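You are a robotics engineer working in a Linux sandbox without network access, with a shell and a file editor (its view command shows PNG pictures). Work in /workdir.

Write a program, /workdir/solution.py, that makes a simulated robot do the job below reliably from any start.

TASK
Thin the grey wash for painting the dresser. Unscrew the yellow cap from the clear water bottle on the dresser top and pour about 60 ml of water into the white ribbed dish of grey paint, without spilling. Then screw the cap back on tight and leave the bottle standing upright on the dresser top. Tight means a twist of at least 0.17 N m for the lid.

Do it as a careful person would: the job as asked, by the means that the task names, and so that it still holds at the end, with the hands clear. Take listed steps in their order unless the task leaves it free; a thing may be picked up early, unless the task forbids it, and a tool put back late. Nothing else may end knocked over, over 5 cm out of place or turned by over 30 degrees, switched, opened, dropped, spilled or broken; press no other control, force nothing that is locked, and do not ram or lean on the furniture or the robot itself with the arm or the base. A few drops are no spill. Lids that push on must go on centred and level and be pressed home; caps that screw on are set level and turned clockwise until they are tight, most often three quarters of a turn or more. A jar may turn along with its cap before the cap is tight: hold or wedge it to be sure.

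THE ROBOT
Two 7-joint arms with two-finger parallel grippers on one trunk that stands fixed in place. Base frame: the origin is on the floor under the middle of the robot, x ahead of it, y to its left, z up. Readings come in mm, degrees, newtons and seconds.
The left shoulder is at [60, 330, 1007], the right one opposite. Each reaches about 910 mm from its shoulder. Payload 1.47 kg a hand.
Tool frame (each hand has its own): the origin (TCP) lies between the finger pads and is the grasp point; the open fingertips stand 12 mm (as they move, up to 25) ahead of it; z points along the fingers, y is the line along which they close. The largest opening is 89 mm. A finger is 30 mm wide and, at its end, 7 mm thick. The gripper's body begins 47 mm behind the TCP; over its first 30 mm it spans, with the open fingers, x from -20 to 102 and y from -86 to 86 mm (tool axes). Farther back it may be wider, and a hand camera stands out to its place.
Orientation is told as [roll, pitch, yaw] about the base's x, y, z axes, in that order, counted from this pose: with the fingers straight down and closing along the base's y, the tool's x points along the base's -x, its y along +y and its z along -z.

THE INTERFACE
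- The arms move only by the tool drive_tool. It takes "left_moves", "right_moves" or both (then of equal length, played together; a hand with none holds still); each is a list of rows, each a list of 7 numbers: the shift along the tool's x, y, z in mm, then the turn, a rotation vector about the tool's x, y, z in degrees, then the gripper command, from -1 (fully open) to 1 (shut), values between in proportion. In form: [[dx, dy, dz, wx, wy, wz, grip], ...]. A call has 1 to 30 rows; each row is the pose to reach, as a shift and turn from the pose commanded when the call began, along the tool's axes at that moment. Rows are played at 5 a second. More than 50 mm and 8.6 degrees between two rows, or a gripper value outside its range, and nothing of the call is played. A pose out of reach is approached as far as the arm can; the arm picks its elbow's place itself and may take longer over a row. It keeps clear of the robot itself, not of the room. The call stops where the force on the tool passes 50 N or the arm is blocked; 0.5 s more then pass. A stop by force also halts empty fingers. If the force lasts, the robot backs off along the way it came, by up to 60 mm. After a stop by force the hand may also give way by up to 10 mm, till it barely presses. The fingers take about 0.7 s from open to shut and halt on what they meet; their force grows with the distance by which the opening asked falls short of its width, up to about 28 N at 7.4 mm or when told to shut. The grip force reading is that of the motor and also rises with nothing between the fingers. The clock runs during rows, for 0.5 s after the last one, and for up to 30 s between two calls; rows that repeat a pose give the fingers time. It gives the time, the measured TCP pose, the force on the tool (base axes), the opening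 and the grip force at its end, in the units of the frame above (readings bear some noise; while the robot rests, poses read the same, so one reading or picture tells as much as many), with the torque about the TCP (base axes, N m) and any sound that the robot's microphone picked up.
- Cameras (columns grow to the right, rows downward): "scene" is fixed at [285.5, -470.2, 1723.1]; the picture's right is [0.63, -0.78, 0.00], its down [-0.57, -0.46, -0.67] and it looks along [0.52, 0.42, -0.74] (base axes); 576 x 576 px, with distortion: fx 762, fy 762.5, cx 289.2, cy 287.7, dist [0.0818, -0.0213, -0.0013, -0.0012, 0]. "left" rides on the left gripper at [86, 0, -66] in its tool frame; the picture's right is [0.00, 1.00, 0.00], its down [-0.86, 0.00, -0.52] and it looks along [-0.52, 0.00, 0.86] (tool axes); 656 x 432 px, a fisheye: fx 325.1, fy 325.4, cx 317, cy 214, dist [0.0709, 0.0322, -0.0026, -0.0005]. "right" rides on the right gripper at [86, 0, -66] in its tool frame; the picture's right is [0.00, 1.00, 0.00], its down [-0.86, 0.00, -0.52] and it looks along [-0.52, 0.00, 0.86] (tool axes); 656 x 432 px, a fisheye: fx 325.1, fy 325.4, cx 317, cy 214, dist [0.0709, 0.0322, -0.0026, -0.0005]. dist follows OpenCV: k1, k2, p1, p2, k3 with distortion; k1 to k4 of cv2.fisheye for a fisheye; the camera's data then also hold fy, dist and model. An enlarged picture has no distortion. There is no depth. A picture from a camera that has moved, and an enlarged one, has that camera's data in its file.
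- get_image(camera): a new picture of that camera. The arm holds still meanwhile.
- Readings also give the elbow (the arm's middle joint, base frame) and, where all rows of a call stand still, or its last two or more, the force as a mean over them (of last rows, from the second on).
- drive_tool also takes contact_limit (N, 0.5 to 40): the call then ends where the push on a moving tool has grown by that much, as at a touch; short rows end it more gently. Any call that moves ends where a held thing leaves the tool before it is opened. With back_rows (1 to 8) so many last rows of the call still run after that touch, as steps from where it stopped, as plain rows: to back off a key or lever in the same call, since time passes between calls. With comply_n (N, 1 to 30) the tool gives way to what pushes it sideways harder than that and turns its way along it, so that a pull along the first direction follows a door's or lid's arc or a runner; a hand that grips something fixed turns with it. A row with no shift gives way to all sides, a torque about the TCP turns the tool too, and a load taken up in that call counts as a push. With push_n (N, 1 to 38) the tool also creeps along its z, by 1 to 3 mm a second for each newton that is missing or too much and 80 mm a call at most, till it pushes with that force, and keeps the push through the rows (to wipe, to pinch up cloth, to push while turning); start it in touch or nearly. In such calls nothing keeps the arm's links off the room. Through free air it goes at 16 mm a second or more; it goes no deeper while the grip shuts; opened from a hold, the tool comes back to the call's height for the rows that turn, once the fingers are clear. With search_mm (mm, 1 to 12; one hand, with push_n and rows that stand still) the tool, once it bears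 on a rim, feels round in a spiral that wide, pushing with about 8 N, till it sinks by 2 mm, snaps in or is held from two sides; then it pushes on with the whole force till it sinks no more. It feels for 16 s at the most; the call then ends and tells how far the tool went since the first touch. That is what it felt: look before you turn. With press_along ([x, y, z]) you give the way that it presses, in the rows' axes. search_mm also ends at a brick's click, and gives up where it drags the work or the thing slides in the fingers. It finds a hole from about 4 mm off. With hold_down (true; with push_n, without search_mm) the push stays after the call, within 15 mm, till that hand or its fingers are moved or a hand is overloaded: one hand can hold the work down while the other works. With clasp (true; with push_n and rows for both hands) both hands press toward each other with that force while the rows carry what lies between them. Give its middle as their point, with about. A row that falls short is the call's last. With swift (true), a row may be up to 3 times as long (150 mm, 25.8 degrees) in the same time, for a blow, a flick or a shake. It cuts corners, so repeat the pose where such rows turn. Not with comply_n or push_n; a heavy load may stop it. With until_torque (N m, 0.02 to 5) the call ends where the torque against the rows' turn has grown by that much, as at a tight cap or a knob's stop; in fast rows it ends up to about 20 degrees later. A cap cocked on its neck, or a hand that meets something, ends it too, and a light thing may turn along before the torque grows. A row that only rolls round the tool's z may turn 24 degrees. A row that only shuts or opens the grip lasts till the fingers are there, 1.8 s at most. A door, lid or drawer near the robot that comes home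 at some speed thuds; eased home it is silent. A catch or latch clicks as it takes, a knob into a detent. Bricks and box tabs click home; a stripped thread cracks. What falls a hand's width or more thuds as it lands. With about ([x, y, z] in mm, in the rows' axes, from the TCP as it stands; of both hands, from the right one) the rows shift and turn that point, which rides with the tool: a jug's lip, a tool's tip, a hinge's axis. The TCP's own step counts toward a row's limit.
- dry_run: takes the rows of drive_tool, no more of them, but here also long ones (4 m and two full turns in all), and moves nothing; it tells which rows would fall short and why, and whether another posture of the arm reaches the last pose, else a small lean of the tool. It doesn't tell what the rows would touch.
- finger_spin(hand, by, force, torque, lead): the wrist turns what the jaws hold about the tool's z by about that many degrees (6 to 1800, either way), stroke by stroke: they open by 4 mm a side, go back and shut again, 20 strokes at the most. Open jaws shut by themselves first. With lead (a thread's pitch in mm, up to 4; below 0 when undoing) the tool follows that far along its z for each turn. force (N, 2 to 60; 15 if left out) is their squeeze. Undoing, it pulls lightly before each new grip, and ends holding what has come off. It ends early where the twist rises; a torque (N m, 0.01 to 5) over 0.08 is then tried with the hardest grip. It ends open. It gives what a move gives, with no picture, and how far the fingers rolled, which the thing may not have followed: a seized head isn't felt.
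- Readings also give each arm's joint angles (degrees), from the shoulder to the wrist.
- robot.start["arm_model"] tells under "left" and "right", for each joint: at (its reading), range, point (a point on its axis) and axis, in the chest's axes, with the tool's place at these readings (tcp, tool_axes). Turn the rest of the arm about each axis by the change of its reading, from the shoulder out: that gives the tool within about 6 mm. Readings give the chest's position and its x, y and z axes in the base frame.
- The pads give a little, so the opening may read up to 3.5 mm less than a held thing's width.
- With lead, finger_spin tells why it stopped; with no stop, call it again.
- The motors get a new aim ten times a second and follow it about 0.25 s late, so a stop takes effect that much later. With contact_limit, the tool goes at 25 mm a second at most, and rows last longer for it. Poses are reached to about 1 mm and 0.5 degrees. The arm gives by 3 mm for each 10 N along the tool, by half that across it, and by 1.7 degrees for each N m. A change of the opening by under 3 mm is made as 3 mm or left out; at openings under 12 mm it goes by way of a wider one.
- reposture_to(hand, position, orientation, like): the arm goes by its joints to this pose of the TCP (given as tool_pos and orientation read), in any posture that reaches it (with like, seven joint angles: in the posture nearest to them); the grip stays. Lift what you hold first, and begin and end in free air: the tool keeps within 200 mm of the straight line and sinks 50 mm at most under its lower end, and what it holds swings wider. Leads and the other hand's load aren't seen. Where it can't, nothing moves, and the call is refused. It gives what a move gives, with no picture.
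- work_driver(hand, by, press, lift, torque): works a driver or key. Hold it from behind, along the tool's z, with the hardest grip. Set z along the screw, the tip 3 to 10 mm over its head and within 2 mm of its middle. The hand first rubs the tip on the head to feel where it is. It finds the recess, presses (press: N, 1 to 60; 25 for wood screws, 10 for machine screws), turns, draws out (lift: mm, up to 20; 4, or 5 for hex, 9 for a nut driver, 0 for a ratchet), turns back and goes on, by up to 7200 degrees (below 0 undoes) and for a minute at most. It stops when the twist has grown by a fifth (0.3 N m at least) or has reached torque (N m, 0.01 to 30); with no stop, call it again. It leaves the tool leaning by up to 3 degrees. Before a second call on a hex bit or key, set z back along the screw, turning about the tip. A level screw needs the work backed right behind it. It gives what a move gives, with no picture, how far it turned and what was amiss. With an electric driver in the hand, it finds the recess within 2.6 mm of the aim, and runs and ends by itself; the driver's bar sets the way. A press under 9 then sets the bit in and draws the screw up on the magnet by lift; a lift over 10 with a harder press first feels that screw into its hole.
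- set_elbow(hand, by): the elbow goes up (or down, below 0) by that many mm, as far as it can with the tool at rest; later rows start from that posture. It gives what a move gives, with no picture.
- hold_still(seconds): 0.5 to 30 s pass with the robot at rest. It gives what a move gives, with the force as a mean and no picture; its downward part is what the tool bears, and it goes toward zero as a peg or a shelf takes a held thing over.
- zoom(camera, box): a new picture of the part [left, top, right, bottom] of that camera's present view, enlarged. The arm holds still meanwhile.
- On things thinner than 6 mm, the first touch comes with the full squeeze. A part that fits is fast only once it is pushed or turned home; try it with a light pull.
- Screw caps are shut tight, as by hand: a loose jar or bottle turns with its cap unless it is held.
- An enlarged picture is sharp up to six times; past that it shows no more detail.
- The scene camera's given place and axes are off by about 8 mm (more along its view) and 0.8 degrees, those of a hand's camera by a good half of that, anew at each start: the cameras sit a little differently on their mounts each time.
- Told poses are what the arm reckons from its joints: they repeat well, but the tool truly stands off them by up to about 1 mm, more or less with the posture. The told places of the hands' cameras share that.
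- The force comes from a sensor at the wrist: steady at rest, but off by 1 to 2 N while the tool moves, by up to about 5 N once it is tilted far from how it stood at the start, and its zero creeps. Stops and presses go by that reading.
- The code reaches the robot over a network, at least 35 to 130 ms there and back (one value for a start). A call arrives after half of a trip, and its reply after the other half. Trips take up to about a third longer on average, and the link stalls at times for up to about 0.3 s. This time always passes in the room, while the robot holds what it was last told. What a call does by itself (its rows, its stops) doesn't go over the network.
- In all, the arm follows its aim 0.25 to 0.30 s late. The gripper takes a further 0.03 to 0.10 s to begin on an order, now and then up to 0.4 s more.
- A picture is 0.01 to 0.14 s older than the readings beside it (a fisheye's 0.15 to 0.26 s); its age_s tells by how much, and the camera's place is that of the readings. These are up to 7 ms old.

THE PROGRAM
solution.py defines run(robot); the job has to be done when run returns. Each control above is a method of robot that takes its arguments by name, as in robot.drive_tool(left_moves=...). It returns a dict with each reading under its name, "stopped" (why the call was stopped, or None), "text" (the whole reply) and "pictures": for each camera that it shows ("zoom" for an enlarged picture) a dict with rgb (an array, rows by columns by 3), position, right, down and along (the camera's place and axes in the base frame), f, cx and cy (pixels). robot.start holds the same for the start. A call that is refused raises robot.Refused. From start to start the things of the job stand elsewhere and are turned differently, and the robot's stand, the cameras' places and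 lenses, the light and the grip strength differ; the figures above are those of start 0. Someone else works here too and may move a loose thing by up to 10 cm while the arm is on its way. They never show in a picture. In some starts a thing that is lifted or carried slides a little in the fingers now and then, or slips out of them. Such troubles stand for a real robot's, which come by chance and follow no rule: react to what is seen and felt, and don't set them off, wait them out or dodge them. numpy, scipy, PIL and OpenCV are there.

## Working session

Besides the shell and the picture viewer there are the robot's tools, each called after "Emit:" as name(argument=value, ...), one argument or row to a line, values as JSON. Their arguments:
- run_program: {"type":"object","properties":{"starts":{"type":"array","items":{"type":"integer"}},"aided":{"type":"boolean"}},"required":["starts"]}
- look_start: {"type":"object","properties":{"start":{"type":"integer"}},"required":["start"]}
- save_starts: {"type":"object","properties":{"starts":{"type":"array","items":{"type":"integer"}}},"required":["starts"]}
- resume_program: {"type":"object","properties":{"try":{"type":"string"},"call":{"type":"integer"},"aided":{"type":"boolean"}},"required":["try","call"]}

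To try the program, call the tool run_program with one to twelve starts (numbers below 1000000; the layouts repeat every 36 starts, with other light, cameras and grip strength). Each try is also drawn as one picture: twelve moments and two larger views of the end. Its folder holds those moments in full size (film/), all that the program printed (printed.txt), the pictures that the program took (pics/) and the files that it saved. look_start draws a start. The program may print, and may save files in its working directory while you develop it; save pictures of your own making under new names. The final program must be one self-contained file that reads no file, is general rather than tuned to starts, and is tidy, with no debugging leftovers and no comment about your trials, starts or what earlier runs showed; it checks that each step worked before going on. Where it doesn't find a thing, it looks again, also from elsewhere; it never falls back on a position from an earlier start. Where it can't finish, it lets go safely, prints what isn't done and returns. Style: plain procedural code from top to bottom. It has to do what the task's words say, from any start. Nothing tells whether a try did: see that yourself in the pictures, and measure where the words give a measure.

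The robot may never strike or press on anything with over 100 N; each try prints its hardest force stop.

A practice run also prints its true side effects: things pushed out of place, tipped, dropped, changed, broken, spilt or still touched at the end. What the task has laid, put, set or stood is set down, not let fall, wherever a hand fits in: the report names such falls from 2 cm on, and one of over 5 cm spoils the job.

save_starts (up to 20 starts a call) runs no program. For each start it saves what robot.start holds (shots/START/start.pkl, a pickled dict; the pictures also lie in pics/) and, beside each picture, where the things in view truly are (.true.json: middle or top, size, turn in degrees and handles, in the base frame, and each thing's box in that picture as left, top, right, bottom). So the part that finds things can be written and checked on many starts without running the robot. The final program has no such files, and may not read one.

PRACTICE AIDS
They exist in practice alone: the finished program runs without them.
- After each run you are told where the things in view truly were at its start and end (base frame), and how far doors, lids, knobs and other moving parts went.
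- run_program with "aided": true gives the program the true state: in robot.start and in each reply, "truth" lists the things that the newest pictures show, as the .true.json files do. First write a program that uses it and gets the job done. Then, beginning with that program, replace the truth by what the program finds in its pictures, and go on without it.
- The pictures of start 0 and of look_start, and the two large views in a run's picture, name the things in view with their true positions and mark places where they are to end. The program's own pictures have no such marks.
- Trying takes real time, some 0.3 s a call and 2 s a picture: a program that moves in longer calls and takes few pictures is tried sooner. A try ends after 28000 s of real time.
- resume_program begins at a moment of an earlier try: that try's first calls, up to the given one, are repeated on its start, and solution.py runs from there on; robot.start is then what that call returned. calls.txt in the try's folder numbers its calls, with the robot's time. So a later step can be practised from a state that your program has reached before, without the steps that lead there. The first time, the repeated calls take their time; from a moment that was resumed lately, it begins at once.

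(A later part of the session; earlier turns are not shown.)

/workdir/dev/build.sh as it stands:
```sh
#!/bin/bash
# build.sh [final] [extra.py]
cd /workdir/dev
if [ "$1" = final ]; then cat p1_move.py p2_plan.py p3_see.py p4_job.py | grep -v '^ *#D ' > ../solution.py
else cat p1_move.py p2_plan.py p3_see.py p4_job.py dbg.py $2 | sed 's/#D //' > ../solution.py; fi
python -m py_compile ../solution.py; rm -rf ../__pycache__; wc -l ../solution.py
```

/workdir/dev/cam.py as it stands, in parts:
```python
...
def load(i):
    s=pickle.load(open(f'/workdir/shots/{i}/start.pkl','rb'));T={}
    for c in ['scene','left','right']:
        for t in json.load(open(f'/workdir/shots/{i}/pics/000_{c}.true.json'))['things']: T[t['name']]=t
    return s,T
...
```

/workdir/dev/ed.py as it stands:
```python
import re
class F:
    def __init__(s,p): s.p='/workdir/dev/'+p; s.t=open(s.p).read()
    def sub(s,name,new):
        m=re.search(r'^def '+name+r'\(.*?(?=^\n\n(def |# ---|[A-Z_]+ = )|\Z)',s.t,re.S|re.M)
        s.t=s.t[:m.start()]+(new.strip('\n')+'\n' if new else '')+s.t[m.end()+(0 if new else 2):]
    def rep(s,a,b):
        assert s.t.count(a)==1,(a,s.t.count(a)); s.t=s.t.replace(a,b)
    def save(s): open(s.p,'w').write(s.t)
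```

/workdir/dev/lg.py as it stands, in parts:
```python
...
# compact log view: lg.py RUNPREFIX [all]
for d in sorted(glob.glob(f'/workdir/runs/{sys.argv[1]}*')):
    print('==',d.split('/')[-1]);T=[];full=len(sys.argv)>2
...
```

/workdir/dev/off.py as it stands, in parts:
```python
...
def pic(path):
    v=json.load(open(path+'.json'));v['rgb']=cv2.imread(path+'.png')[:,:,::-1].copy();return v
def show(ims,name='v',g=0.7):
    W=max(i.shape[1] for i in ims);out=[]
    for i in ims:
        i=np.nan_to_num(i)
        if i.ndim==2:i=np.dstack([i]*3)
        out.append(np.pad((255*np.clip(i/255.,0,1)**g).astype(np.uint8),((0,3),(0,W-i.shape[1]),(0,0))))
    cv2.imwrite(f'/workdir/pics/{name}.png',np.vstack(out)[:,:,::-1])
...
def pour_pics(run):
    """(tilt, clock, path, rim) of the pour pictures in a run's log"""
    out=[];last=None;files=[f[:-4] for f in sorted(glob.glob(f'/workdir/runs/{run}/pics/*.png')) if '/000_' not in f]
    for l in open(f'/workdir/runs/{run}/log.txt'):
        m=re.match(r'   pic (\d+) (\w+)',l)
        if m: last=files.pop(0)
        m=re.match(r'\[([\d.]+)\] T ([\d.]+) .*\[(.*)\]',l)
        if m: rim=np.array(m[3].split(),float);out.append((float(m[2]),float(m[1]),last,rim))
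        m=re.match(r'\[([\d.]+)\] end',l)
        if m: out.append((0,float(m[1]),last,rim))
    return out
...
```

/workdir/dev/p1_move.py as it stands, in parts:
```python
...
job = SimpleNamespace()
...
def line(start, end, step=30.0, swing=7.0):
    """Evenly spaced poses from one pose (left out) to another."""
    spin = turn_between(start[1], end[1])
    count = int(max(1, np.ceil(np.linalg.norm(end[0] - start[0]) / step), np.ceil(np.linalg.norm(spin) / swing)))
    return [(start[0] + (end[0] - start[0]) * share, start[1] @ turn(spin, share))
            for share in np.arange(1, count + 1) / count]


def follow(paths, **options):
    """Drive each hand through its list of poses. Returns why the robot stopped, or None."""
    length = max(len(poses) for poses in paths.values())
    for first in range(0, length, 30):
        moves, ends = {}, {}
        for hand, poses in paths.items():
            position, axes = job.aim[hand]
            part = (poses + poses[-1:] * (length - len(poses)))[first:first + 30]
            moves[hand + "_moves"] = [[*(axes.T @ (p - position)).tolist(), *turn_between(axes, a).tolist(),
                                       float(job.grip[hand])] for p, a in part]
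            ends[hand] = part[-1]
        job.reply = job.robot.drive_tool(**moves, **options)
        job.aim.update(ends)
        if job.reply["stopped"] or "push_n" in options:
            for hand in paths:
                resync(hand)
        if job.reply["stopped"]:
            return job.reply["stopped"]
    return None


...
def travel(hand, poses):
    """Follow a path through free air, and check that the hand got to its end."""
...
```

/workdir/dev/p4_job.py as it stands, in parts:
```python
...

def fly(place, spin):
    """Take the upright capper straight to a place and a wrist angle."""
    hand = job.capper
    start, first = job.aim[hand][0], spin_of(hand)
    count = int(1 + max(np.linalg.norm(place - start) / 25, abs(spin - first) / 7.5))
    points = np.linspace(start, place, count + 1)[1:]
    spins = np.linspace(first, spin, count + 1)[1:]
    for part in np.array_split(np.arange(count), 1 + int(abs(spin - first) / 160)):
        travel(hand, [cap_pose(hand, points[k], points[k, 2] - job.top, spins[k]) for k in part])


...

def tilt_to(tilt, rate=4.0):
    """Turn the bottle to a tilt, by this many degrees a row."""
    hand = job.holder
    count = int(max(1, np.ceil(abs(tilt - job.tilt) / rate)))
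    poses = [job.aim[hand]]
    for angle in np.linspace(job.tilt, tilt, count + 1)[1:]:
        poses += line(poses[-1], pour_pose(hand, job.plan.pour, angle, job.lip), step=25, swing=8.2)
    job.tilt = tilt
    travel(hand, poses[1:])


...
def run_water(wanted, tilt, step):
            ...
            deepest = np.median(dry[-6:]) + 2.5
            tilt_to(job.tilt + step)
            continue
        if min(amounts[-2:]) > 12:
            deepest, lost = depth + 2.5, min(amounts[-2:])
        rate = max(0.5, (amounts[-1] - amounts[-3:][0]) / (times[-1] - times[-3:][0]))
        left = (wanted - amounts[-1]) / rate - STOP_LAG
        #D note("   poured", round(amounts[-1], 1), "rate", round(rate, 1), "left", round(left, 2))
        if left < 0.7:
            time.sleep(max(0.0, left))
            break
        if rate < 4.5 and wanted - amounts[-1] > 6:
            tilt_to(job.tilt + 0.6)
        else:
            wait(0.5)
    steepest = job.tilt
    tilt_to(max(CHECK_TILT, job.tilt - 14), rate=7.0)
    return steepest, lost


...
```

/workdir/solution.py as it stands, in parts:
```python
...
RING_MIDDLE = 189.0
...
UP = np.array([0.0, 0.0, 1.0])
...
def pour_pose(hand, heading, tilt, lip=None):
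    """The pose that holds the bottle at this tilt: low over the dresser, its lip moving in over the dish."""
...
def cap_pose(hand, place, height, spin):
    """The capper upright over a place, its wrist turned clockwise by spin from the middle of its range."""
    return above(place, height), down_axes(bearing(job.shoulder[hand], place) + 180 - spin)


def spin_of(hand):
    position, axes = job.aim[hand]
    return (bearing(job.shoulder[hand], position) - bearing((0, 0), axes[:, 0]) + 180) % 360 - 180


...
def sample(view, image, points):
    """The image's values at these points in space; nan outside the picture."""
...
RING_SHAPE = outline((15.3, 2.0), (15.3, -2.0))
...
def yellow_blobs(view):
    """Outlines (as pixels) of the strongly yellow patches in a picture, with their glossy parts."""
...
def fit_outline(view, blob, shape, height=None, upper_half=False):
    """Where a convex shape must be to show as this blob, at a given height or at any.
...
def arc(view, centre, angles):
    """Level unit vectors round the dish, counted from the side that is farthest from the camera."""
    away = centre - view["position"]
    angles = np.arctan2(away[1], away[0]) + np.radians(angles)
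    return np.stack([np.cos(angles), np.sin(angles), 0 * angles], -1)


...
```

Emit:
run_program(
  starts=[17,19,21,22,23,24],
  aided=true,
)

```text
start 17: the program ran to its end; ended at 239 s after 188 calls; force stops 0; side effects: none; picture: runs/019_start17/film.png
truly, at the start (base frame, mm): water bottle middle [614.0, 362.0, 964.0], turned -72.0 degrees; paint dish middle [736.0, 31.0, 888.0], turned -148.0 degrees; lid middle [614.0, 362.0, 1063.0], turned -72.0 degrees
truly, at the end (base frame, mm): water bottle middle [587.0, -67.0, 964.0], turned -85.0 degrees; paint dish middle [736.0, 31.0, 888.0], turned -149.0 degrees; lid middle [525.0, -217.0, 869.0], turned 29.0 degrees; paint brush middle [610.0, -221.0, 871.0], turned -90.0 degrees
truly, parts that move: lamp knob turns from 0 (shut) to 90 (open) degrees: 0 at the start, 0 to 0 on the way, 0 at the end; left small drawer slides from 0 (shut) to 300 (open) mm: 0 at the start, 0 to 0 on the way, 0 at the end; long drawer slides from 0 (shut) to 300 (open) mm: 0 at the start, 0 to 0 on the way, 0 at the end; keepsake box lid turns from 0 (shut) to 100 (open) degrees: -0 at the start, -0 to -0 on the way, -0 at the end; kettle switch turns from 0 (shut) to 14 (open) degrees: 0 at the start, 0 to 0 on the way, 0 at the end; right small drawer slides from 0 (shut) to 300 (open) mm: 0 at the start, 0 to 0 on the way, 0 at the end
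Poured about 56 ml.
Not done: screwing the cap on: row 1 steps farther than a row can; nothing moved.

start 19: the program ran to its end; ended at 276 s after 210 calls; force stops 0; side effects: none; picture: runs/019_start19/film.png
truly, at the start (base frame, mm): water bottle middle [740.0, 102.0, 964.0], turned 12.0 degrees; paint dish middle [699.0, -54.0, 888.0], turned -107.0 degrees
truly, at the end (base frame, mm): water bottle middle [579.0, 43.0, 964.0], turned 32.0 degrees; paint dish middle [699.0, -54.0, 888.0], turned -107.0 degrees; lid middle [579.0, 43.0, 1063.0], turned 23.0 degrees; paint brush middle [585.0, -300.0, 871.0], turned -90.0 degrees
truly, parts that move: long drawer slides from 0 (shut) to 300 (open) mm: 0 at the start, 0 to 0 on the way, 0 at the end
Poured about 67 ml.
The cap is on and tight.

start 21: the program ran to its end; ended at 239 s after 194 calls; force stops 0; side effects: none; picture: runs/019_start21/film.png
truly, at the start (base frame, mm): water bottle middle [696.0, 238.0, 964.0], turned 54.0 degrees; paint dish middle [772.0, -237.0, 888.0], turned -104.0 degrees; lid middle [696.0, 238.0, 1063.0], turned 54.0 degrees
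truly, at the end (base frame, mm): water bottle middle [611.0, -242.0, 964.0], turned 35.0 degrees; paint dish middle [772.0, -237.0, 888.0], turned -104.0 degrees; lid middle [519.0, -363.0, 869.0], turned 149.0 degrees
truly, parts that move: lamp knob turns from 0 (shut) to 90 (open) degrees: 0 at the start, 0 to 0 on the way, 0 at the end; left small drawer slides from 0 (shut) to 300 (open) mm: 0 at the start, 0 to 0 on the way, 0 at the end; long drawer slides from 0 (shut) to 300 (open) mm: 0 at the start, 0 to 0 on the way, 0 at the end; keepsake box lid turns from 0 (shut) to 100 (open) degrees: -0 at the start, -0 to -0 on the way, -0 at the end; kettle switch turns from 0 (shut) to 14 (open) degrees: 0 at the start, 0 to 0 on the way, 0 at the end; kettle lid turns from 0 (shut) to 82 (open) degrees: -0 at the start, -0 to -0 on the way, -0 at the end; right small drawer slides from 0 (shut) to 300 (open) mm: 0 at the start, 0 to 0 on the way, 0 at the end
Poured about 58 ml.
Not done: screwing the cap on: row 1 steps farther than a row can; nothing moved.

start 22: the program ran to its end; ended at 320 s after 248 calls; force stops 0; side effects: none; picture: runs/019_start22/film.png
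truly, at the start (base frame, mm): water bottle middle [842.0, 47.0, 964.0], turned 94.0 degrees; paint dish middle [809.0, -186.0, 888.0], turned -133.0 degrees; paint brush middle [610.0, -310.0, 871.0], turned -90.0 degrees
truly, at the end (base frame, mm): water bottle middle [633.0, -163.0, 964.0], turned 65.0 degrees; paint dish middle [809.0, -186.0, 888.0], turned -133.0 degrees; lid middle [633.0, -163.0, 1063.0], turned 72.0 degrees; paint brush middle [610.0, -310.0, 871.0], turned -90.0 degrees
truly, parts that move: long drawer slides from 0 (shut) to 300 (open) mm: 0 at the start, 0 to 0 on the way, 0 at the end; keepsake box lid turns from 0 (shut) to 100 (open) degrees: -0 at the start, -0 to -0 on the way, -0 at the end; kettle switch turns from 0 (shut) to 14 (open) degrees: 0 at the start, 0 to 0 on the way, 0 at the end; kettle lid turns from 0 (shut) to 82 (open) degrees: -0 at the start, -0 to -0 on the way, -0 at the end; right small drawer slides from 0 (shut) to 300 (open) mm: 0 at the start, 0 to 0 on the way, 0 at the end
The bottle has slid in the fingers.
The bottle has slid in the fingers.
Poured about 59 ml.
The cap is on and tight.

start 23: the program ran to its end; ended at 266 s after 197 calls; force stops 0; side effects: none; picture: runs/019_start23/film.png
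truly, at the start (base frame, mm): water bottle middle [678.0, 35.0, 964.0], turned -87.0 degrees; paint dish middle [785.0, 72.0, 888.0], turned -175.0 degrees; lid middle [678.0, 35.0, 1063.0], turned -88.0 degrees
truly, at the end (base frame, mm): water bottle middle [625.0, 141.0, 964.0], turned -72.0 degrees; paint dish middle [785.0, 72.0, 888.0], turned -175.0 degrees; lid middle [625.0, 141.0, 1063.0], turned -66.0 degrees
truly, parts that move: long drawer slides from 0 (shut) to 300 (open) mm: 0 at the start, 0 to 0 on the way, 0 at the end; keepsake box lid turns from 0 (shut) to 100 (open) degrees: -0 at the start, -0 to -0 on the way, -0 at the end
Poured about 61 ml.
The cap is on and tight.

start 24: the program ran to its end; ended at 302 s after 229 calls; force stops 0; side effects: none; picture: runs/019_start24/film.png
truly, at the start (base frame, mm): water bottle middle [505.0, 359.0, 964.0], turned -46.0 degrees; paint dish middle [747.0, -33.0, 888.0], turned -4.0 degrees; lid middle [505.0, 359.0, 1063.0], turned -46.0 degrees
truly, at the end (base frame, mm): water bottle middle [596.0, 78.0, 964.0], turned -61.0 degrees; paint dish middle [747.0, -33.0, 888.0], turned -4.0 degrees; lid middle [596.0, 78.0, 1063.0], turned -52.0 degrees; paint brush middle [610.0, -130.0, 871.0], turned -90.0 degrees
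truly, parts that move: long drawer slides from 0 (shut) to 300 (open) mm: 0 at the start, 0 to 0 on the way, 0 at the end; left small drawer slides from 0 (shut) to 300 (open) mm: 0 at the start, 0 to 0 on the way, 0 at the end
The bottle has slid in the fingers.
Poured about 61 ml.
The cap is on and tight.
```

```bash
cd /workdir/dev; python lg.py 019; grep -h -E "dish by|dish seen" ../runs/019*/log.txt | sed 's/array//g' | cut -c1-130
```

```text
== 019_start17
[2.7] plan left 452.0 [608.4 360.4] [730.3  24.6] (cost=197.18, grasp=-50, pour=-50, place=([587., -60.]), heading=-70)
[28.0] mount 30 [ -8.    1.4  10.1 613.2 361.6]
[36.2]   first grip [-8.5  0.1  3.2  0. ]
[46.2]   carried True 4.08 True 59.5
[48.1]   TRUE SLIDE 42 drive_tool water bottle [-9.4  0.1  3.3  0. ] -> [-12.3  -0.6   2.5   1. ] w 58.9 z 124
[67.6] down at 4.60 58.9
[68.6] down at 4.60 58.9
[103.5] cap top 230.6
[132.1]   TRUE SLIDE 82 drive_tool lid [ 0.7 -0.5  4.2  0. ] -> [0.3 0.7 1.4 0. ] w 31.3 z 254
[149.2] SLID [-3.   0.4 -2.2]
    56.0:30.7s 64.0:30.5s 65.2:30.6s 66.4:30.4s
[157.1]   TRUE SLIDE 103 drive_tool water bottle [-9.5 -0.3  3.   0. ] -> [-11.8  -0.7   2.9   0.4] w 58.9 z 98
    67.6:30.3s 68.8:30.5s .. 81.4:21.4 82.0:21.0 82.0:20.1 56.0:21.6s
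[183.4] POURED 56.5
[195.9] down at 3.29 58.9
[196.9] down at 3.29 58.9
[211.0] NOT DONE screwing the cap on row 1 steps farther than a row can; nothing moved
[211.0] left p[585.6 -64.  973.5] o[-161.4   89.7  -51.2] F[2.1, 0.2, -1.4] T[-0.24, -0.06, -0.23] w58.9 q[  33   24  -11  118  129   67 -148]
[211.0] right p[ 597.  -174.8 1117. ] o[ -0.1   0.2 116.4] F[-0.2, 0.4, 0.5] T[-0.04, -0.04, 0.01] w31.3 q[ 25  19 -12  68   4  93  78]
[220.6] down at 9.70 31.3
[221.6] down at 9.70 31.3
== 019_start19
[1.3] plan right 500.0 [734.7 102.2] [694.8 -52.9] (cost=186.45, grasp=45, pour=50, place=([575.,  40.]), heading=70)
[21.5] mount 30 [ -3.   -0.6  -3.8 741.1 101. ]
[29.9]   first grip [-8.6  0.2  2.   0. ]
[86.0] cap top 230.6
    56.0:31.0s 64.0:30.7s .. 81.4:21.9 82.0:21.1 82.0:19.6 56.0:20.1s
[161.6] POURED 67.1
[207.8] cap slide 0.17 touch [-0.1 -0.1  1.2] [-0.3  0.2 -0.3]
[251.8] spun 720 0.0 w47.1 267.0 | strokes: 3 | tight
[259.6] cap top 230.7
== 019_start21
[1.2] plan left 416.0 [695.7 236.6] [ 770.3 -235.5] (cost=230.63, grasp=-50, pour=-65, place=([ 611., -240.]), heading=-70)
[21.4] mount 30 [  8.6   0.9  -9.3 695.3 236.8]
[29.4]   first grip [-8.1 -0.8  0.9  0. ]
[97.2] cap top 230.9
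    56.0:29.7s 64.0:29.6s .. 85.0:23.2 85.0:22.0 85.0:21.0 56.0:20.4s
[183.1] POURED 57.8
[186.6] SLID [ 2.  -1.9 -7.6]
[210.9] NOT DONE screwing the cap on row 1 steps farther than a row can; nothing moved
[210.9] left p[ 609.6 -240.7  973.5] o[160.4  89.9 -89.5] F[-0.2, -1.8, -4.1] T[-0.58, -0.14, 0.15] w58.9 q[  36   43    4   86  136   46 -149]
[210.9] right p[ 561.8 -349.9 1116.7] o[-0.1  0.  89.1] F[0.1, 0.3, 0.3] T[-0.05, 0.0, 0.0] w30.8 q[ 10   6 -14  86   1  89  88]
[220.4] down at 10.20 30.8
[221.5] down at 10.20 30.8
== 019_start22
[1.4] plan left 456.0 [845.9  49.6] [ 801.3 -187.3] (cost=(215.67), grasp=-50, pour=-55, place=([ 631., -160.]), heading=-70)
[21.3] mount 22 [ -4.5  -5.8   6.  841.2  47.1]
[29.5]   first grip [-8.5  0.3  1.1  0. ]
[34.2]   TRUE SLIDE 36 drive_tool water bottle [-9.6 -0.4  1.9  0. ] -> [-25.4   0.5   1.6   0. ] w 60.1 z 126
[37.0]   carried False -1.76 False 60.1
[38.2] down at 16.29 60.1
[52.7]   TRUE SLIDE 52 drive_tool water bottle [-9.   0.2  2.9  0. ] -> [-25.7   0.3   4.    0. ] w 59.8 z 128
[56.0]   carried False -3.14 False 59.8
[57.2] down at 17.70 59.8
[124.0] cap top 230.6
    56.0:30.2s 64.0:30.0s .. 85.6:22.4 85.6:21.3 85.6:19.9 56.0:20.8s
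[202.9] POURED 58.7
[208.6]   TRUE SLIDE 184 drive_tool lid [-0.1  0.   3.7  0. ] -> [ 0.1 -0.2  1.2  0. ] w 31.0 z 253
[253.5] cap slide -2.69 touch [-0.2 -0.1 -2. ] [ 0.3 -0.1  0.2]
[296.1] spun 720 0.59 w46.1 261.0 | strokes: 3 | tight
[303.4] cap top 230.8
== 019_start23
[1.2] plan right 508.0 [681.  30.] [784.2  70.5] (cost=(149.90), grasp=55, pour=50, place=([623., 140.]), heading=70)
[25.4] mount 30 [  4.3   0.5  -7.3 678.   35.4]
[34.3]   first grip [-9.2  0.  -0.1  0. ]
[90.5] cap top 230.9
    56.0:30.9s 64.0:30.7s .. 86.2:24.1 86.8:22.5 86.8:21.5 56.0:21.0s
[173.1] POURED 61.3
[221.7] cap slide -0.64 touch [0.4 0.3 0.1] [-0.8  0.3  0.5]
[239.7] spun 720 0.40 w46.7 262.0 | strokes: 3 | tight
[247.5] cap top 230.7
== 019_start24
[2.0] plan right 460.0 [506.  355.4] [750.2 -34.6] (cost=186.04, grasp=75, pour=50, place=([595.,  80.]), heading=70)
[21.7] mount 30 [ -1.4   2.8   6.8 505.  359.1]
[29.8]   first grip [-8.2  0.6  1.3  0. ]
[34.7]   TRUE SLIDE 35 drive_tool water bottle [-8.3  0.4  1.8  0. ] -> [-26.    0.2   0.7   0. ] w 60.3 z 127
[37.5]   carried False -2.97 False 60.3
[38.8] down at 17.0 60.3
[106.4] cap top 231.3
    56.0:30.9s 64.0:30.7s .. 80.8:22.2 81.4:21.9 82.0:20.9 56.0:21.0s
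[185.7] POURED 61.3
[233.5] cap slide -0.93 touch [-0.3  0.5 -1.2] [-0.7  0.3  0.3]
[259.4]   TRUE SLIDE 211 finger_spin water bottle [-9.4  0.2  2.2  0. ] -> [-8.3 -0.3 -0.8  0. ] w 59.7 z 110
[277.5] spun 720 0.0 w46.1 265.0 | strokes: 3 | tight
[285.2] cap top 231.4
[2.7] dish seen {'left': ([731.3,  23.1]), 'right': ([729.4,  25.5]), 'scene': ([703.6,  54.3])}
[40.9] dish by right [729.2  25.5] last [729.4  25.5]
[140.1] dish by right [737.8  26.4] last [729.2  25.5]
[146.0] dish by right [739.4  25.9] last [737.8  26.4]
[1.3] dish seen {'left': ([695.4, -55.4]), 'right': ([694.3, -50.7]), 'scene': ([695.8, -57.2])}
[34.1] dish by left None last [695.4 -55.4]
[34.1] dish by scene [698.3 -61.1] last [695.8 -57.2]
[118.1] dish by left [698.9 -55.8] last [695.4 -55.4]
[123.5] dish by left [699.1 -56.4] last [698.9 -55.8]
[1.2] dish seen {'left': ([ 773.9, -234.5]), 'right': ([ 767.8, -236.9]), 'scene': ([ 768.2, -238.5])}
[34.1] dish by right [ 765.3 -235.6] last [ 767.8 -236.9]
[134.0] dish by right [ 771.3 -239.9] last [ 765.3 -235.6]
[140.9] dish by right [ 773.3 -239.6] last [ 771.3 -239.9]
[1.4] dish seen {'left': ([ 810.2, -182. ]), 'right': ([ 794.9, -190.5]), 'scene': ([ 816. , -183.8])}
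[34.2] dish by right [ 794.8 -190.5] last [ 794.9 -190.5]
[155.0] dish by right [ 799.9 -181. ] last [ 794.8 -190.5]
[163.9] dish by right None last [ 799.9 -181. ]
[163.9] dish by scene [ 816.1 -183.5] last [ 816.  -183.8]
[1.2] dish seen {'left': ([784.5,  70.8]), 'right': ([784.4,  69.9]), 'scene': ([792.9,  57. ])}
[39.1] dish by left [785.9  72.1] last [784.5  70.8]
[123.0] dish by left [787.7  70.8] last [785.9  72.1]
[130.0] dish by left [791.3  69.7] last [787.7  70.8]
[2.0] dish seen {'left': ([752.1, -33.1]), 'right': ([748.6, -36.3]), 'scene': ([747.9, -33.5])}
[34.7] dish by left [752.2 -31.7] last [752.1 -33.1]
[141.9] dish by left [748.5 -34.3] last [752.2 -31.7]
[148.3] dish by left [753.7 -36.7] last [748.5 -34.3]
```

```bash
cd /workdir/dev; python - <<'EOF'
from ed import F
f=F('p4_job.py')
f.sub('fly','''
def fly(place, spin):
    """Take the upright capper straight to a place and a wrist angle."""
    hand = job.capper
    start, first = job.aim[hand][0], spin_of(hand)
    count = int(1 + max(np.linalg.norm(place - start) / 25, abs(spin - first) / 7))
    points, spins = np.linspace(start, place, count + 1)[1:], np.linspace(first, spin, count + 1)[1:]
    for part in np.array_split(np.arange(count), 1 + int(abs(spin - first) / 130)):
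        travel(hand, through(hand, [cap_pose(hand, points[k], points[k, 2] - job.top, spins[k]) for k in part]))
''')
f.sub('tilt_to','''
def tilt_to(tilt, rate=4.0):
    """Turn the bottle to a tilt, by this many degrees a row."""
    hand = job.holder
    angles = np.linspace(job.tilt, tilt, int(max(1, np.ceil(abs(tilt - job.tilt) / rate))) + 1)[1:]
    job.tilt = tilt
    travel(hand, through(hand, [pour_pose(hand, job.plan.pour, angle, job.lip) for angle in angles]))
''')
f.rep('''        if left < 0.7:''','''        if left < 1.2:''')
f.rep('''        if rate < 4.5 and wanted - amounts[-1] > 6:
            tilt_to(job.tilt + 0.6)
''','''        if rate < 4.5 and wanted - amounts[-1] > 18:
            tilt_to(job.tilt + 0.6)
        elif rate < 3.0:
            tilt_to(job.tilt + 0.4)
''')
f.save()
f=F('p1_move.py')
f.rep('''def follow(paths''','''def through(hand, poses):
    """A path from where the hand is through these poses, with steps put in where they lie far apart."""
    return [pose for start, end in zip([job.aim[hand]] + poses, poses) for pose in line(start, end, 26.0, 8.2)]


def follow(paths''')
f.sub('roll','')
f.save()
EOF
./build.sh; grep -n "roll(" ../solution.py; sed -n '/^def settle/,/^def wait/p' ../solution.py
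```

```text
1497 ../solution.py
705:    rise = np.nan_to_num(np.roll(across, -2, 0) - np.roll(across, 2, 0))
def settle(hand, position, axes):
    """Go to a pose in free air and take out what error remains."""
    go(hand, position, axes)
    for _ in range(2):
        wait(0.5)
        now, now_axes = pose_of(hand)
        if np.linalg.norm(now - position) < 0.5 and np.linalg.norm(turn_between(now_axes, axes)) < 0.35:
            return
        resync(hand)
        go(hand, position, axes)


def set_grip(hand, grip):
    job.grip[hand] = grip
    move(hand, rest=1)
    return float(reading(hand, "width"))


def wait(seconds):
```

Emit:
run_program(
  starts=[21,25,26,27,28,29,30,31,32,33,34,35],
  aided=true,
)

```text
start 21: the program ran to its end; ended at 264 s after 206 calls; force stops 0; side effects: none; picture: runs/020_start21/film.png
truly, at the start (base frame, mm): water bottle middle [696.0, 238.0, 964.0], turned 54.0 degrees; paint dish middle [772.0, -237.0, 888.0], turned -104.0 degrees; lid middle [696.0, 238.0, 1063.0], turned 54.0 degrees
truly, at the end (base frame, mm): water bottle middle [612.0, -262.0, 964.0], turned 34.0 degrees; paint dish middle [772.0, -237.0, 888.0], turned -104.0 degrees; lid middle [612.0, -262.0, 1063.0], turned 37.0 degrees
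truly, parts that move: lamp knob turns from 0 (shut) to 90 (open) degrees: 0 at the start, 0 to 0 on the way, 0 at the end; left small drawer slides from 0 (shut) to 300 (open) mm: 0 at the start, 0 to 0 on the way, 0 at the end; long drawer slides from 0 (shut) to 300 (open) mm: 0 at the start, 0 to 0 on the way, 0 at the end; keepsake box lid turns from 0 (shut) to 100 (open) degrees: -0 at the start, -0 to -0 on the way, -0 at the end; kettle switch turns from 0 (shut) to 14 (open) degrees: 0 at the start, 0 to 0 on the way, 0 at the end; kettle lid turns from 0 (shut) to 82 (open) degrees: -0 at the start, -0 to -0 on the way, -0 at the end
Poured about 68 ml.
The cap is on and tight.

start 25: the program ran to its end; ended at 239 s after 179 calls; force stops 0; side effects: none; picture: runs/020_start25/film.png
truly, at the start (base frame, mm): water bottle middle [554.0, 47.0, 964.0], turned 86.0 degrees; paint dish middle [886.0, -238.0, 888.0], turned -9.0 degrees; lid middle [554.0, 47.0, 1063.0], turned 86.0 degrees
truly, at the end (base frame, mm): water bottle middle [554.0, 50.0, 964.0], turned 80.0 degrees; paint dish middle [886.0, -238.0, 888.0], turned -9.0 degrees; lid middle [554.0, 50.0, 1063.0], turned 91.0 degrees
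truly, parts that move: long drawer slides from 0 (shut) to 300 (open) mm: 0 at the start, 0 to 0 on the way, 0 at the end; keepsake box lid turns from 0 (shut) to 100 (open) degrees: -0 at the start, -0 to -0 on the way, -0 at the end
Poured about 56 ml.
The cap is on and tight.

start 26: the program ran to its end; ended at 243 s after 179 calls; force stops 0; side effects: none; picture: runs/020_start26/film.png
truly, at the start (base frame, mm): water bottle middle [595.0, 247.0, 964.0], turned 144.0 degrees; paint dish middle [828.0, -14.0, 888.0], turned 60.0 degrees; lid middle [595.0, 247.0, 1063.0], turned 144.0 degrees
truly, at the end (base frame, mm): water bottle middle [595.0, 249.0, 964.0], turned 145.0 degrees; paint dish middle [828.0, -14.0, 888.0], turned 60.0 degrees; lid middle [595.0, 249.0, 1063.0], turned 152.0 degrees; paint brush middle [610.0, -138.0, 871.0], turned -90.0 degrees
truly, parts that move: long drawer slides from 0 (shut) to 300 (open) mm: 0 at the start, 0 to 0 on the way, 0 at the end; keepsake box lid turns from 0 (shut) to 100 (open) degrees: -0 at the start, -0 to -0 on the way, -0 at the end
Poured about 56 ml.
The cap is on and tight.

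start 27: the program ran to its end; ended at 259 s after 201 calls; force stops 0; side effects: none; picture: runs/020_start27/film.png
truly, at the start (base frame, mm): water bottle middle [667.0, 269.0, 964.0], turned 103.0 degrees; paint dish middle [867.0, -92.0, 888.0], turned 137.0 degrees; lid middle [667.0, 269.0, 1063.0], turned 103.0 degrees
truly, at the end (base frame, mm): water bottle middle [621.0, 164.0, 964.0], turned 110.0 degrees; paint dish middle [867.0, -92.0, 888.0], turned 137.0 degrees; lid middle [621.0, 164.0, 1063.0], turned 116.0 degrees
truly, parts that move: long drawer slides from 0 (shut) to 300 (open) mm: 0 at the start, 0 to 0 on the way, 0 at the end; keepsake box lid turns from 0 (shut) to 100 (open) degrees: -0 at the start, -0 to -0 on the way, -0 at the end
Poured about 56 ml.
The cap is on and tight.

start 28: the program ran to its end; ended at 226 s after 177 calls; force stops 0; side effects: none; picture: runs/020_start28/film.png
truly, at the start (base frame, mm): water bottle middle [633.0, 247.0, 964.0], turned -144.0 degrees; paint dish middle [778.0, 52.0, 888.0], turned 65.0 degrees; lid middle [633.0, 247.0, 1063.0], turned -144.0 degrees
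truly, at the end (base frame, mm): water bottle middle [632.0, 251.0, 964.0], turned -143.0 degrees; paint dish middle [778.0, 52.0, 888.0], turned 65.0 degrees; lid middle [632.0, 251.0, 1063.0], turned -138.0 degrees; paint brush middle [610.0, -194.0, 871.0], turned -90.0 degrees
truly, parts that move: long drawer slides from 0 (shut) to 300 (open) mm: 0 at the start, 0 to 0 on the way, 0 at the end; left small drawer slides from 0 (shut) to 300 (open) mm: 0 at the start, 0 to 0 on the way, 0 at the end; lamp knob turns from 0 (shut) to 90 (open) degrees: 0 at the start, 0 to 0 on the way, 0 at the end
Poured about 64 ml.
The cap is on and tight.

start 29: the program ran to its end; ended at 239 s after 179 calls; force stops 0; side effects: none; picture: runs/020_start29/film.png
truly, at the start (base frame, mm): water bottle middle [565.0, 132.0, 964.0], turned 106.0 degrees; paint dish middle [724.0, -51.0, 888.0], turned -45.0 degrees; lid middle [565.0, 132.0, 1063.0], turned 106.0 degrees; paint brush middle [510.0, -300.0, 871.0], turned -90.0 degrees
truly, at the end (base frame, mm): water bottle middle [562.0, 136.0, 964.0], turned 109.0 degrees; paint dish middle [724.0, -51.0, 888.0], turned -45.0 degrees; lid middle [562.0, 136.0, 1063.0], turned 113.0 degrees; paint brush middle [510.0, -300.0, 871.0], turned -90.0 degrees
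truly, parts that move: long drawer slides from 0 (shut) to 300 (open) mm: 0 at the start, 0 to 0 on the way, 0 at the end
Poured about 59 ml.
The cap is on and tight.

start 30: the program ran to its end; ended at 314 s after 256 calls; force stops 0; side effects: none; picture: runs/020_start30/film.png
truly, at the start (base frame, mm): water bottle middle [552.0, 166.0, 964.0], turned -160.0 degrees; paint dish middle [840.0, -208.0, 888.0], turned -110.0 degrees; lid middle [552.0, 166.0, 1063.0], turned -160.0 degrees
truly, at the end (base frame, mm): water bottle middle [553.0, 166.0, 964.0], turned -156.0 degrees; paint dish middle [840.0, -208.0, 888.0], turned -110.0 degrees; lid middle [553.0, 166.0, 1063.0], turned -164.0 degrees
truly, parts that move: long drawer slides from 0 (shut) to 300 (open) mm: 0 at the start, 0 to 0 on the way, 0 at the end; keepsake box lid turns from 0 (shut) to 100 (open) degrees: -0 at the start, -0 to -0 on the way, -0 at the end
Poured about 53 ml.
The cap is on and tight.

start 31: the program ran to its end; ended at 291 s after 220 calls; force stops 0; side effects: none; picture: runs/020_start31/film.png
truly, at the start (base frame, mm): water bottle middle [546.0, 252.0, 964.0], turned -123.0 degrees; paint dish middle [563.0, 108.0, 888.0], turned 95.0 degrees; lid middle [546.0, 252.0, 1063.0], turned -123.0 degrees; paint brush middle [560.0, -189.0, 871.0], turned -90.0 degrees
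truly, at the end (base frame, mm): water bottle middle [486.0, 201.0, 964.0], turned -115.0 degrees; paint dish middle [563.0, 108.0, 888.0], turned 95.0 degrees; lid middle [486.0, 201.0, 1063.0], turned -107.0 degrees; paint brush middle [560.0, -189.0, 871.0], turned -90.0 degrees
truly, parts that move: long drawer slides from 0 (shut) to 300 (open) mm: 0 at the start, 0 to 0 on the way, 0 at the end
Poured about 57 ml.
The cap is on and tight.

start 32: the program ran to its end; ended at 279 s after 190 calls; force stops 0; side effects: none; picture: runs/020_start32/film.png
truly, at the start (base frame, mm): water bottle middle [555.0, 334.0, 964.0], turned 4.0 degrees; paint dish middle [550.0, 196.0, 888.0], turned 5.0 degrees; lid middle [555.0, 334.0, 1063.0], turned 4.0 degrees; paint brush middle [610.0, -115.0, 871.0], turned -90.0 degrees
truly, at the end (base frame, mm): water bottle middle [535.0, 18.0, 964.0], turned -14.0 degrees; paint dish middle [550.0, 196.0, 888.0], turned 5.0 degrees; lid middle [535.0, 18.0, 1063.0], turned -8.0 degrees; paint brush middle [610.0, -115.0, 871.0], turned -90.0 degrees
truly, parts that move: left small drawer slides from 0 (shut) to 300 (open) mm: 0 at the start, 0 to 0 on the way, 0 at the end; long drawer slides from 0 (shut) to 300 (open) mm: 0 at the start, 0 to 0 on the way, 0 at the end
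Poured about 62 ml.
The cap is on and tight.

start 33: the program ran to its end; ended at 291 s after 200 calls; force stops 0; side effects: none; picture: runs/020_start33/film.png
truly, at the start (base frame, mm): water bottle middle [659.0, -173.0, 964.0], turned 147.0 degrees; paint dish middle [788.0, -275.0, 888.0], turned -24.0 degrees; lid middle [659.0, -173.0, 1063.0], turned 147.0 degrees
truly, at the end (base frame, mm): water bottle middle [592.0, 63.0, 964.0], turned 174.0 degrees; paint dish middle [788.0, -275.0, 888.0], turned -24.0 degrees; lid middle [592.0, 63.0, 1063.0], turned 173.0 degrees
truly, parts that move: keepsake box lid turns from 0 (shut) to 100 (open) degrees: -0 at the start, -0 to -0 on the way, -0 at the end; long drawer slides from 0 (shut) to 300 (open) mm: 0 at the start, 0 to 0 on the way, 0 at the end
Poured about 57 ml.
The cap is on and tight.

start 34: the program ran to its end; ended at 223 s after 182 calls; force stops 0; side effects: none; picture: runs/020_start34/film.png
truly, at the start (base frame, mm): water bottle middle [598.0, 130.0, 964.0], turned -51.0 degrees; paint dish middle [761.0, 22.0, 888.0], turned 44.0 degrees; lid middle [598.0, 130.0, 1063.0], turned -51.0 degrees; paint brush middle [560.0, -130.0, 871.0], turned -90.0 degrees
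truly, at the end (base frame, mm): water bottle middle [597.0, 132.0, 964.0], turned -42.0 degrees; paint dish middle [761.0, 22.0, 888.0], turned 44.0 degrees; lid middle [597.0, 132.0, 1063.0], turned -44.0 degrees; paint brush middle [560.0, -130.0, 871.0], turned -90.0 degrees
truly, parts that move: long drawer slides from 0 (shut) to 300 (open) mm: 0 at the start, 0 to 0 on the way, 0 at the end; keepsake box lid turns from 0 (shut) to 100 (open) degrees: -0 at the start, -0 to -0 on the way, -0 at the end
Poured about 60 ml.
The cap is on and tight.

start 35: the program ran to its end; ended at 275 s after 204 calls; force stops 0; side effects: none; picture: runs/020_start35/film.png
truly, at the start (base frame, mm): water bottle middle [817.0, -118.0, 964.0], turned -8.0 degrees; paint dish middle [512.0, -83.0, 888.0], turned -95.0 degrees
truly, at the end (base frame, mm): water bottle middle [576.0, 42.0, 964.0], turned 55.0 degrees; paint dish middle [512.0, -83.0, 888.0], turned -95.0 degrees; lid middle [576.0, 42.0, 1063.0], turned 64.0 degrees
truly, parts that move: keepsake box lid turns from 0 (shut) to 100 (open) degrees: -0 at the start, -0 to -0 on the way, -0 at the end; long drawer slides from 0 (shut) to 300 (open) mm: 0 at the start, 0 to 0 on the way, 0 at the end
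Poured about 62 ml.
The cap is on and tight.
```

```bash
cd /workdir/dev; python lg.py 020 | grep -v -E "\] (plan|mount)|first grip"; grep -h "first grip" ../runs/020*/log.txt | cut -d' ' -f6- | tr '\n' ' '
```

```text
== 020_start21
[99.6] cap top 231.1
    56.0:30.1s 64.0:29.9s .. 84.8:21.3 85.2:21.4s 85.6:19.8 56.0:19.2s
[178.8] POURED 67.8
[222.1] cap slide 0.04 touch [-0.1  0.6 -0.3] [-0.3  0.3  0.5]
[239.5] spun 720 0.0 w45.6 262.0 | strokes: 3 | tight
[246.8] cap top 231.1
== 020_start25
[53.9] cap top 229.8
    56.0:30.8s 64.0:29.9s .. 83.2:25.0 83.8:24.1 83.8:22.1 56.0:21.8s
[139.4] POURED 56.0
[158.0]   TRUE SLIDE 132 hold_still water bottle [-9.5 -0.3  2.3  0. ] -> [-12.1   0.6   1.    1. ] w 58.7 z 142
[162.1] down at 4.0 58.7
[163.1] down at 4.0 58.7
[197.9] cap slide -0.17 touch [-0.7  0.   0.2] [ 0.5 -0.1  1.1]
[216.2] spun 720 0.70 w47.2 261.0 | strokes: 3 | tight
[223.3] cap top 229.8
== 020_start26
[56.5] cap top 230.7
    56.0:30.7s 64.0:30.7s .. 85.0:23.8 85.6:23.2 85.6:21.8 56.0:21.7s
[147.0] POURED 55.9
[201.2] cap slide -0.69 touch [-0.5  0.   0.6] [-0.8  0.2  0.8]
[218.8] spun 720 0.90 w46.0 267.0 | strokes: 3 | tight
[226.1] cap top 230.8
== 020_start27
[79.5] cap top 231.0
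    56.0:31.6s 64.0:31.6s .. 86.2:23.4 86.2:23.0 86.2:21.7 56.0:22.6s
[163.7] POURED 55.7
[217.6] cap slide 0.15 touch [ 0.2  0.2 -0.5] [0.7 0.  0.3]
[234.9] spun 720 -0.29 w46.8 269.0 | strokes: 3 | tight
[242.3] cap top 230.8
== 020_start28
[55.5] cap top 230.4
    56.0:30.8s 64.0:30.6s .. 84.4:23.4 85.0:22.5 85.6:20.9 56.0:20.5s
[136.6] POURED 63.7
[184.2] cap slide 0.27 touch [ 0.6 -0.4 -0.7] [-0.2  0.3  0.3]
[201.8] spun 720 -0.09 w47.3 261.0 | strokes: 3 | tight
[209.0] cap top 230.6
== 020_start29
[61.0] cap top 230.5
    56.0:32.6s 64.0:32.3s .. 81.2:23.2 81.6:22.9 82.0:22.1 56.0:23.2s
[146.6] POURED 58.6
[196.6] cap slide -0.53 touch [ 0.5  0.1 -0.7] [ 0.  -0.1 -0.3]
[214.4] spun 720 -0.5 w45.6 261.0 | strokes: 3 | tight
[221.9] cap top 230.5
== 020_start30
[56.4] cap top 231.0
    56.0:30.2s 64.0:30.4s .. 84.4:25.8 84.4:25.4 84.4:19.4 56.0:24.6s
[143.7] POURED 34.9
    80.4:22.5s 80.9:22.8s .. 83.9:22.6s 84.4:21.3s 84.4:20.3s 56.0:21.9s
[161.2] POURED 51.7
    80.4:20.7s 80.9:20.6s .. 83.9:20.6s 84.4:20.5s 84.9:19.4s 56.0:21.8s
[177.0] POURED 52.4
    80.9:20.2s 81.4:20.2s .. 83.9:20.1s 84.4:20.3s 84.9:19.1s 56.0:21.6s
[192.0] POURED 53.1
[241.8]   TRUE SLIDE 218 drive_tool lid [-0.2 -0.4  3.5  0. ] -> [-0.2 -0.1  0.7  0. ] w 30.8 z 229
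[250.4] cap slide 0.26 touch [-0.2 -0.2 -2.8] [-1.1  0.2  0.3]
[291.1] spun 720 0.90 w46.0 261.0 | strokes: 3 | tight
[298.1] cap top 230.8
== 020_start31
[84.0] cap top 230.4
    56.0:31.2s 64.0:31.5s .. 86.2:23.0 86.8:21.8 87.2:20.7 56.0:21.9s
[168.7] POURED 57.5
[215.5] cap slide 0.17 touch [-0.2 -0.5  6.6] [0.2 0.1 0.4]
[215.5]   STOP 184 drive_tool stopped in row 2 (left hand): it sank and bears again, or is held from two sides; the commanded pose is now th
[222.0]    searched [0.8 2.9 0.2] 31.2 the left tool went since the first touch: [0.6, 3.7, -6.2] | stopped in row 2 (left hand): it sank and bears again, or i
[267.0] spun 720 0.20 w47.2 254.0 | strokes: 3 | tight
[274.4] cap top 230.7
== 020_start32
[101.0] cap top 230.2
    56.0:31.3s 64.0:30.6s .. 82.0:23.3 82.6:22.1 82.6:21.0 56.0:21.3s
[186.3] POURED 61.8
[237.3] cap slide -0.34 touch [-0.4  0.3 -0.5] [0.1 0.1 0.6]
[255.2] spun 720 -0.5 w46.8 266.0 | strokes: 3 | tight
[262.8] cap top 230.4
== 020_start33
[92.0] cap top 231.6
[128.3]   TRUE SLIDE 84 drive_tool water bottle [-7.8  0.   0.5  0. ] -> [-28.4  -0.2   0.8   0. ] w 59.6 z 141
[144.9] SLID [-21.4  -0.7  -0.4]
    56.0:31.8s 64.0:31.4s .. 85.0:24.0 85.0:23.4 85.0:22.5 56.0:22.6s
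[188.2] POURED 57.1
[188.2]   TRUE SLIDE 149 drive_tool water bottle [-28.4  -0.2   0.8   0. ] -> [-31.9  -0.5   0.1   2. ] w 58.8 z 156
[191.9] SLID [-25.1  -0.8  -3.8]
[210.2] down at 24.20 58.8
[211.4] down at 24.0 58.8
[247.2] cap slide 1.06 touch [ 0.3 -0.4 -0.4] [0.  0.6 0.4]
[265.4] spun 720 0.20 w47.3 260.0 | strokes: 3 | tight
[273.0] cap top 231.4
== 020_start34
[57.0] cap top 230.7
[95.5]   TRUE SLIDE 70 drive_tool water bottle [-7.7  0.3  2.   0. ] -> [-9.9 -1.1  0.6  0. ] w 59.5 z 125
    56.0:30.2s 64.0:30.1s .. 85.6:22.9 86.2:22.1 86.2:20.6 56.0:20.4s
[134.5] POURED 60.4
[181.7] cap slide 0.14 touch [ 0.4 -0.3  0. ] [-0.3 -0.2  0. ]
[199.2] spun 720 0.40 w46.8 262.0 | strokes: 3 | tight
[206.2] cap top 231.1
== 020_start35
[91.4] cap top 230.7
    56.0:31.7s 64.0:31.4s .. 84.8:22.7 85.2:22.0 85.6:21.2 56.0:21.7s
[181.0] POURED 61.8
[232.2] cap slide 1.16 touch [0.1 0.3 0.3] [0.4 0.  0.5]
[249.9] spun 720 0.79 w47.2 265.0 | strokes: 3 | tight
[257.3] cap top 230.9
[-7.9 -0.1  1.5  0. ] [-8.2 -0.   2.2  0. ] [-8.5  0.4  0.1  0. ] [-8.5 -0.6  1.8  1. ] [-8.5 -0.3  1.1  0. ] [-8.4 -0.5  2.3  1. ] [-8.3 -0.2  1.1  0. ] [-8.9 -0.5  0.6  0. ] [-8.5 -0.2  1.4  0. ] [-7.8 -0.2  0.6  0. ] [-8.6  0.5  1.7  0. ] [-8.3  0.4  1.1  0. ] 
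```

```bash
cd /workdir/dev; ./build.sh final; cp ../solution.py final_v1.py
cat > d10.py <<'EOF'
# independent check of the poured amount: level in the upright bottle before and after (holder pictures)
exec(open('off.py').read())
H=np.arange(128,62,-0.25)
def upright(v):
    return abs(v['right'][2])<0.03 and abs(v['along'][2]+0.52)<0.04
def strip(v):
    fits=[fit_outline(v,b,RING_SHAPE) for b in yellow_blobs(v) if not b.cut and b.area>900]
    fits=[f for f in fits if f[1]<1.0 and 45<np.linalg.norm(f[0]-v['position'])<95 and abs(f[0][2]-v['position'][2]+7)<32]
    if not fits: return None
    ring=min(fits,key=lambda f:f[1])[0]
    pts=ring+30.5*arc(v,ring,np.arange(-50,50.1,1.25))+(H[:,None,None]-RING_MIDDLE)*UP
    return np.nan_to_num(sample(v,v['rgb'],pts))
def level(s):
    L=np.log(s+6);c=L[...,2]*0.5+L[...,1]*0.5-L[...,0]
    return c
ims=[];names=[]
for d in sorted(glob.glob(f'/workdir/runs/{sys.argv[1]}*')):
    V=[(f,json.load(open(f[:-4]+'.json'))) for f in sorted(glob.glob(d+'/pics/*.png')) if '/000_' not in f and 'scene' not in f]
    tilted=[i for i,(f,v) in enumerate(V) if abs(v['right'][2])>0.6]
    if not tilted: print(d,'no pour');continue
    hand=V[tilted[0]][0].split('_')[-1]
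    pair=[]
    for seq in (V[:tilted[0]][::-1],V[tilted[-1]+1:]):
        for f,v in seq:
            if f.endswith(hand) and upright(v):
                s=strip(pic(f[:-4]))
                if s is not None: pair.append(s);break
    if len(pair)<2: print(d,'no pair');continue
    im=np.hstack(pair);im=np.clip((im-np.percentile(im,3))/(np.percentile(im,97)-np.percentile(im,3))*255,0,255)
    im=cv2.resize(im,None,fx=1.6,fy=1.6)
    for h in range(65,128,5):
        y=int((128-h)/0.25*1.6);im[y,124:136]=[255,0,0]
        if h%10==0: cv2.putText(im,str(h),(137,y+4),0,0.4,(255,255,0))
    cv2.putText(im,d.split('start')[-1],(3,14),0,0.55,(0,255,0),2)
    ims.append(np.pad(im,((0,0),(0,4),(0,0))))
while len(ims)%6: ims.append(ims[0]*0)
show([np.hstack(ims[i:i+6]) for i in range(0,len(ims),6)],g=0.9)
EOF
python d10.py 020
```

```text
1389 ../solution.py
```

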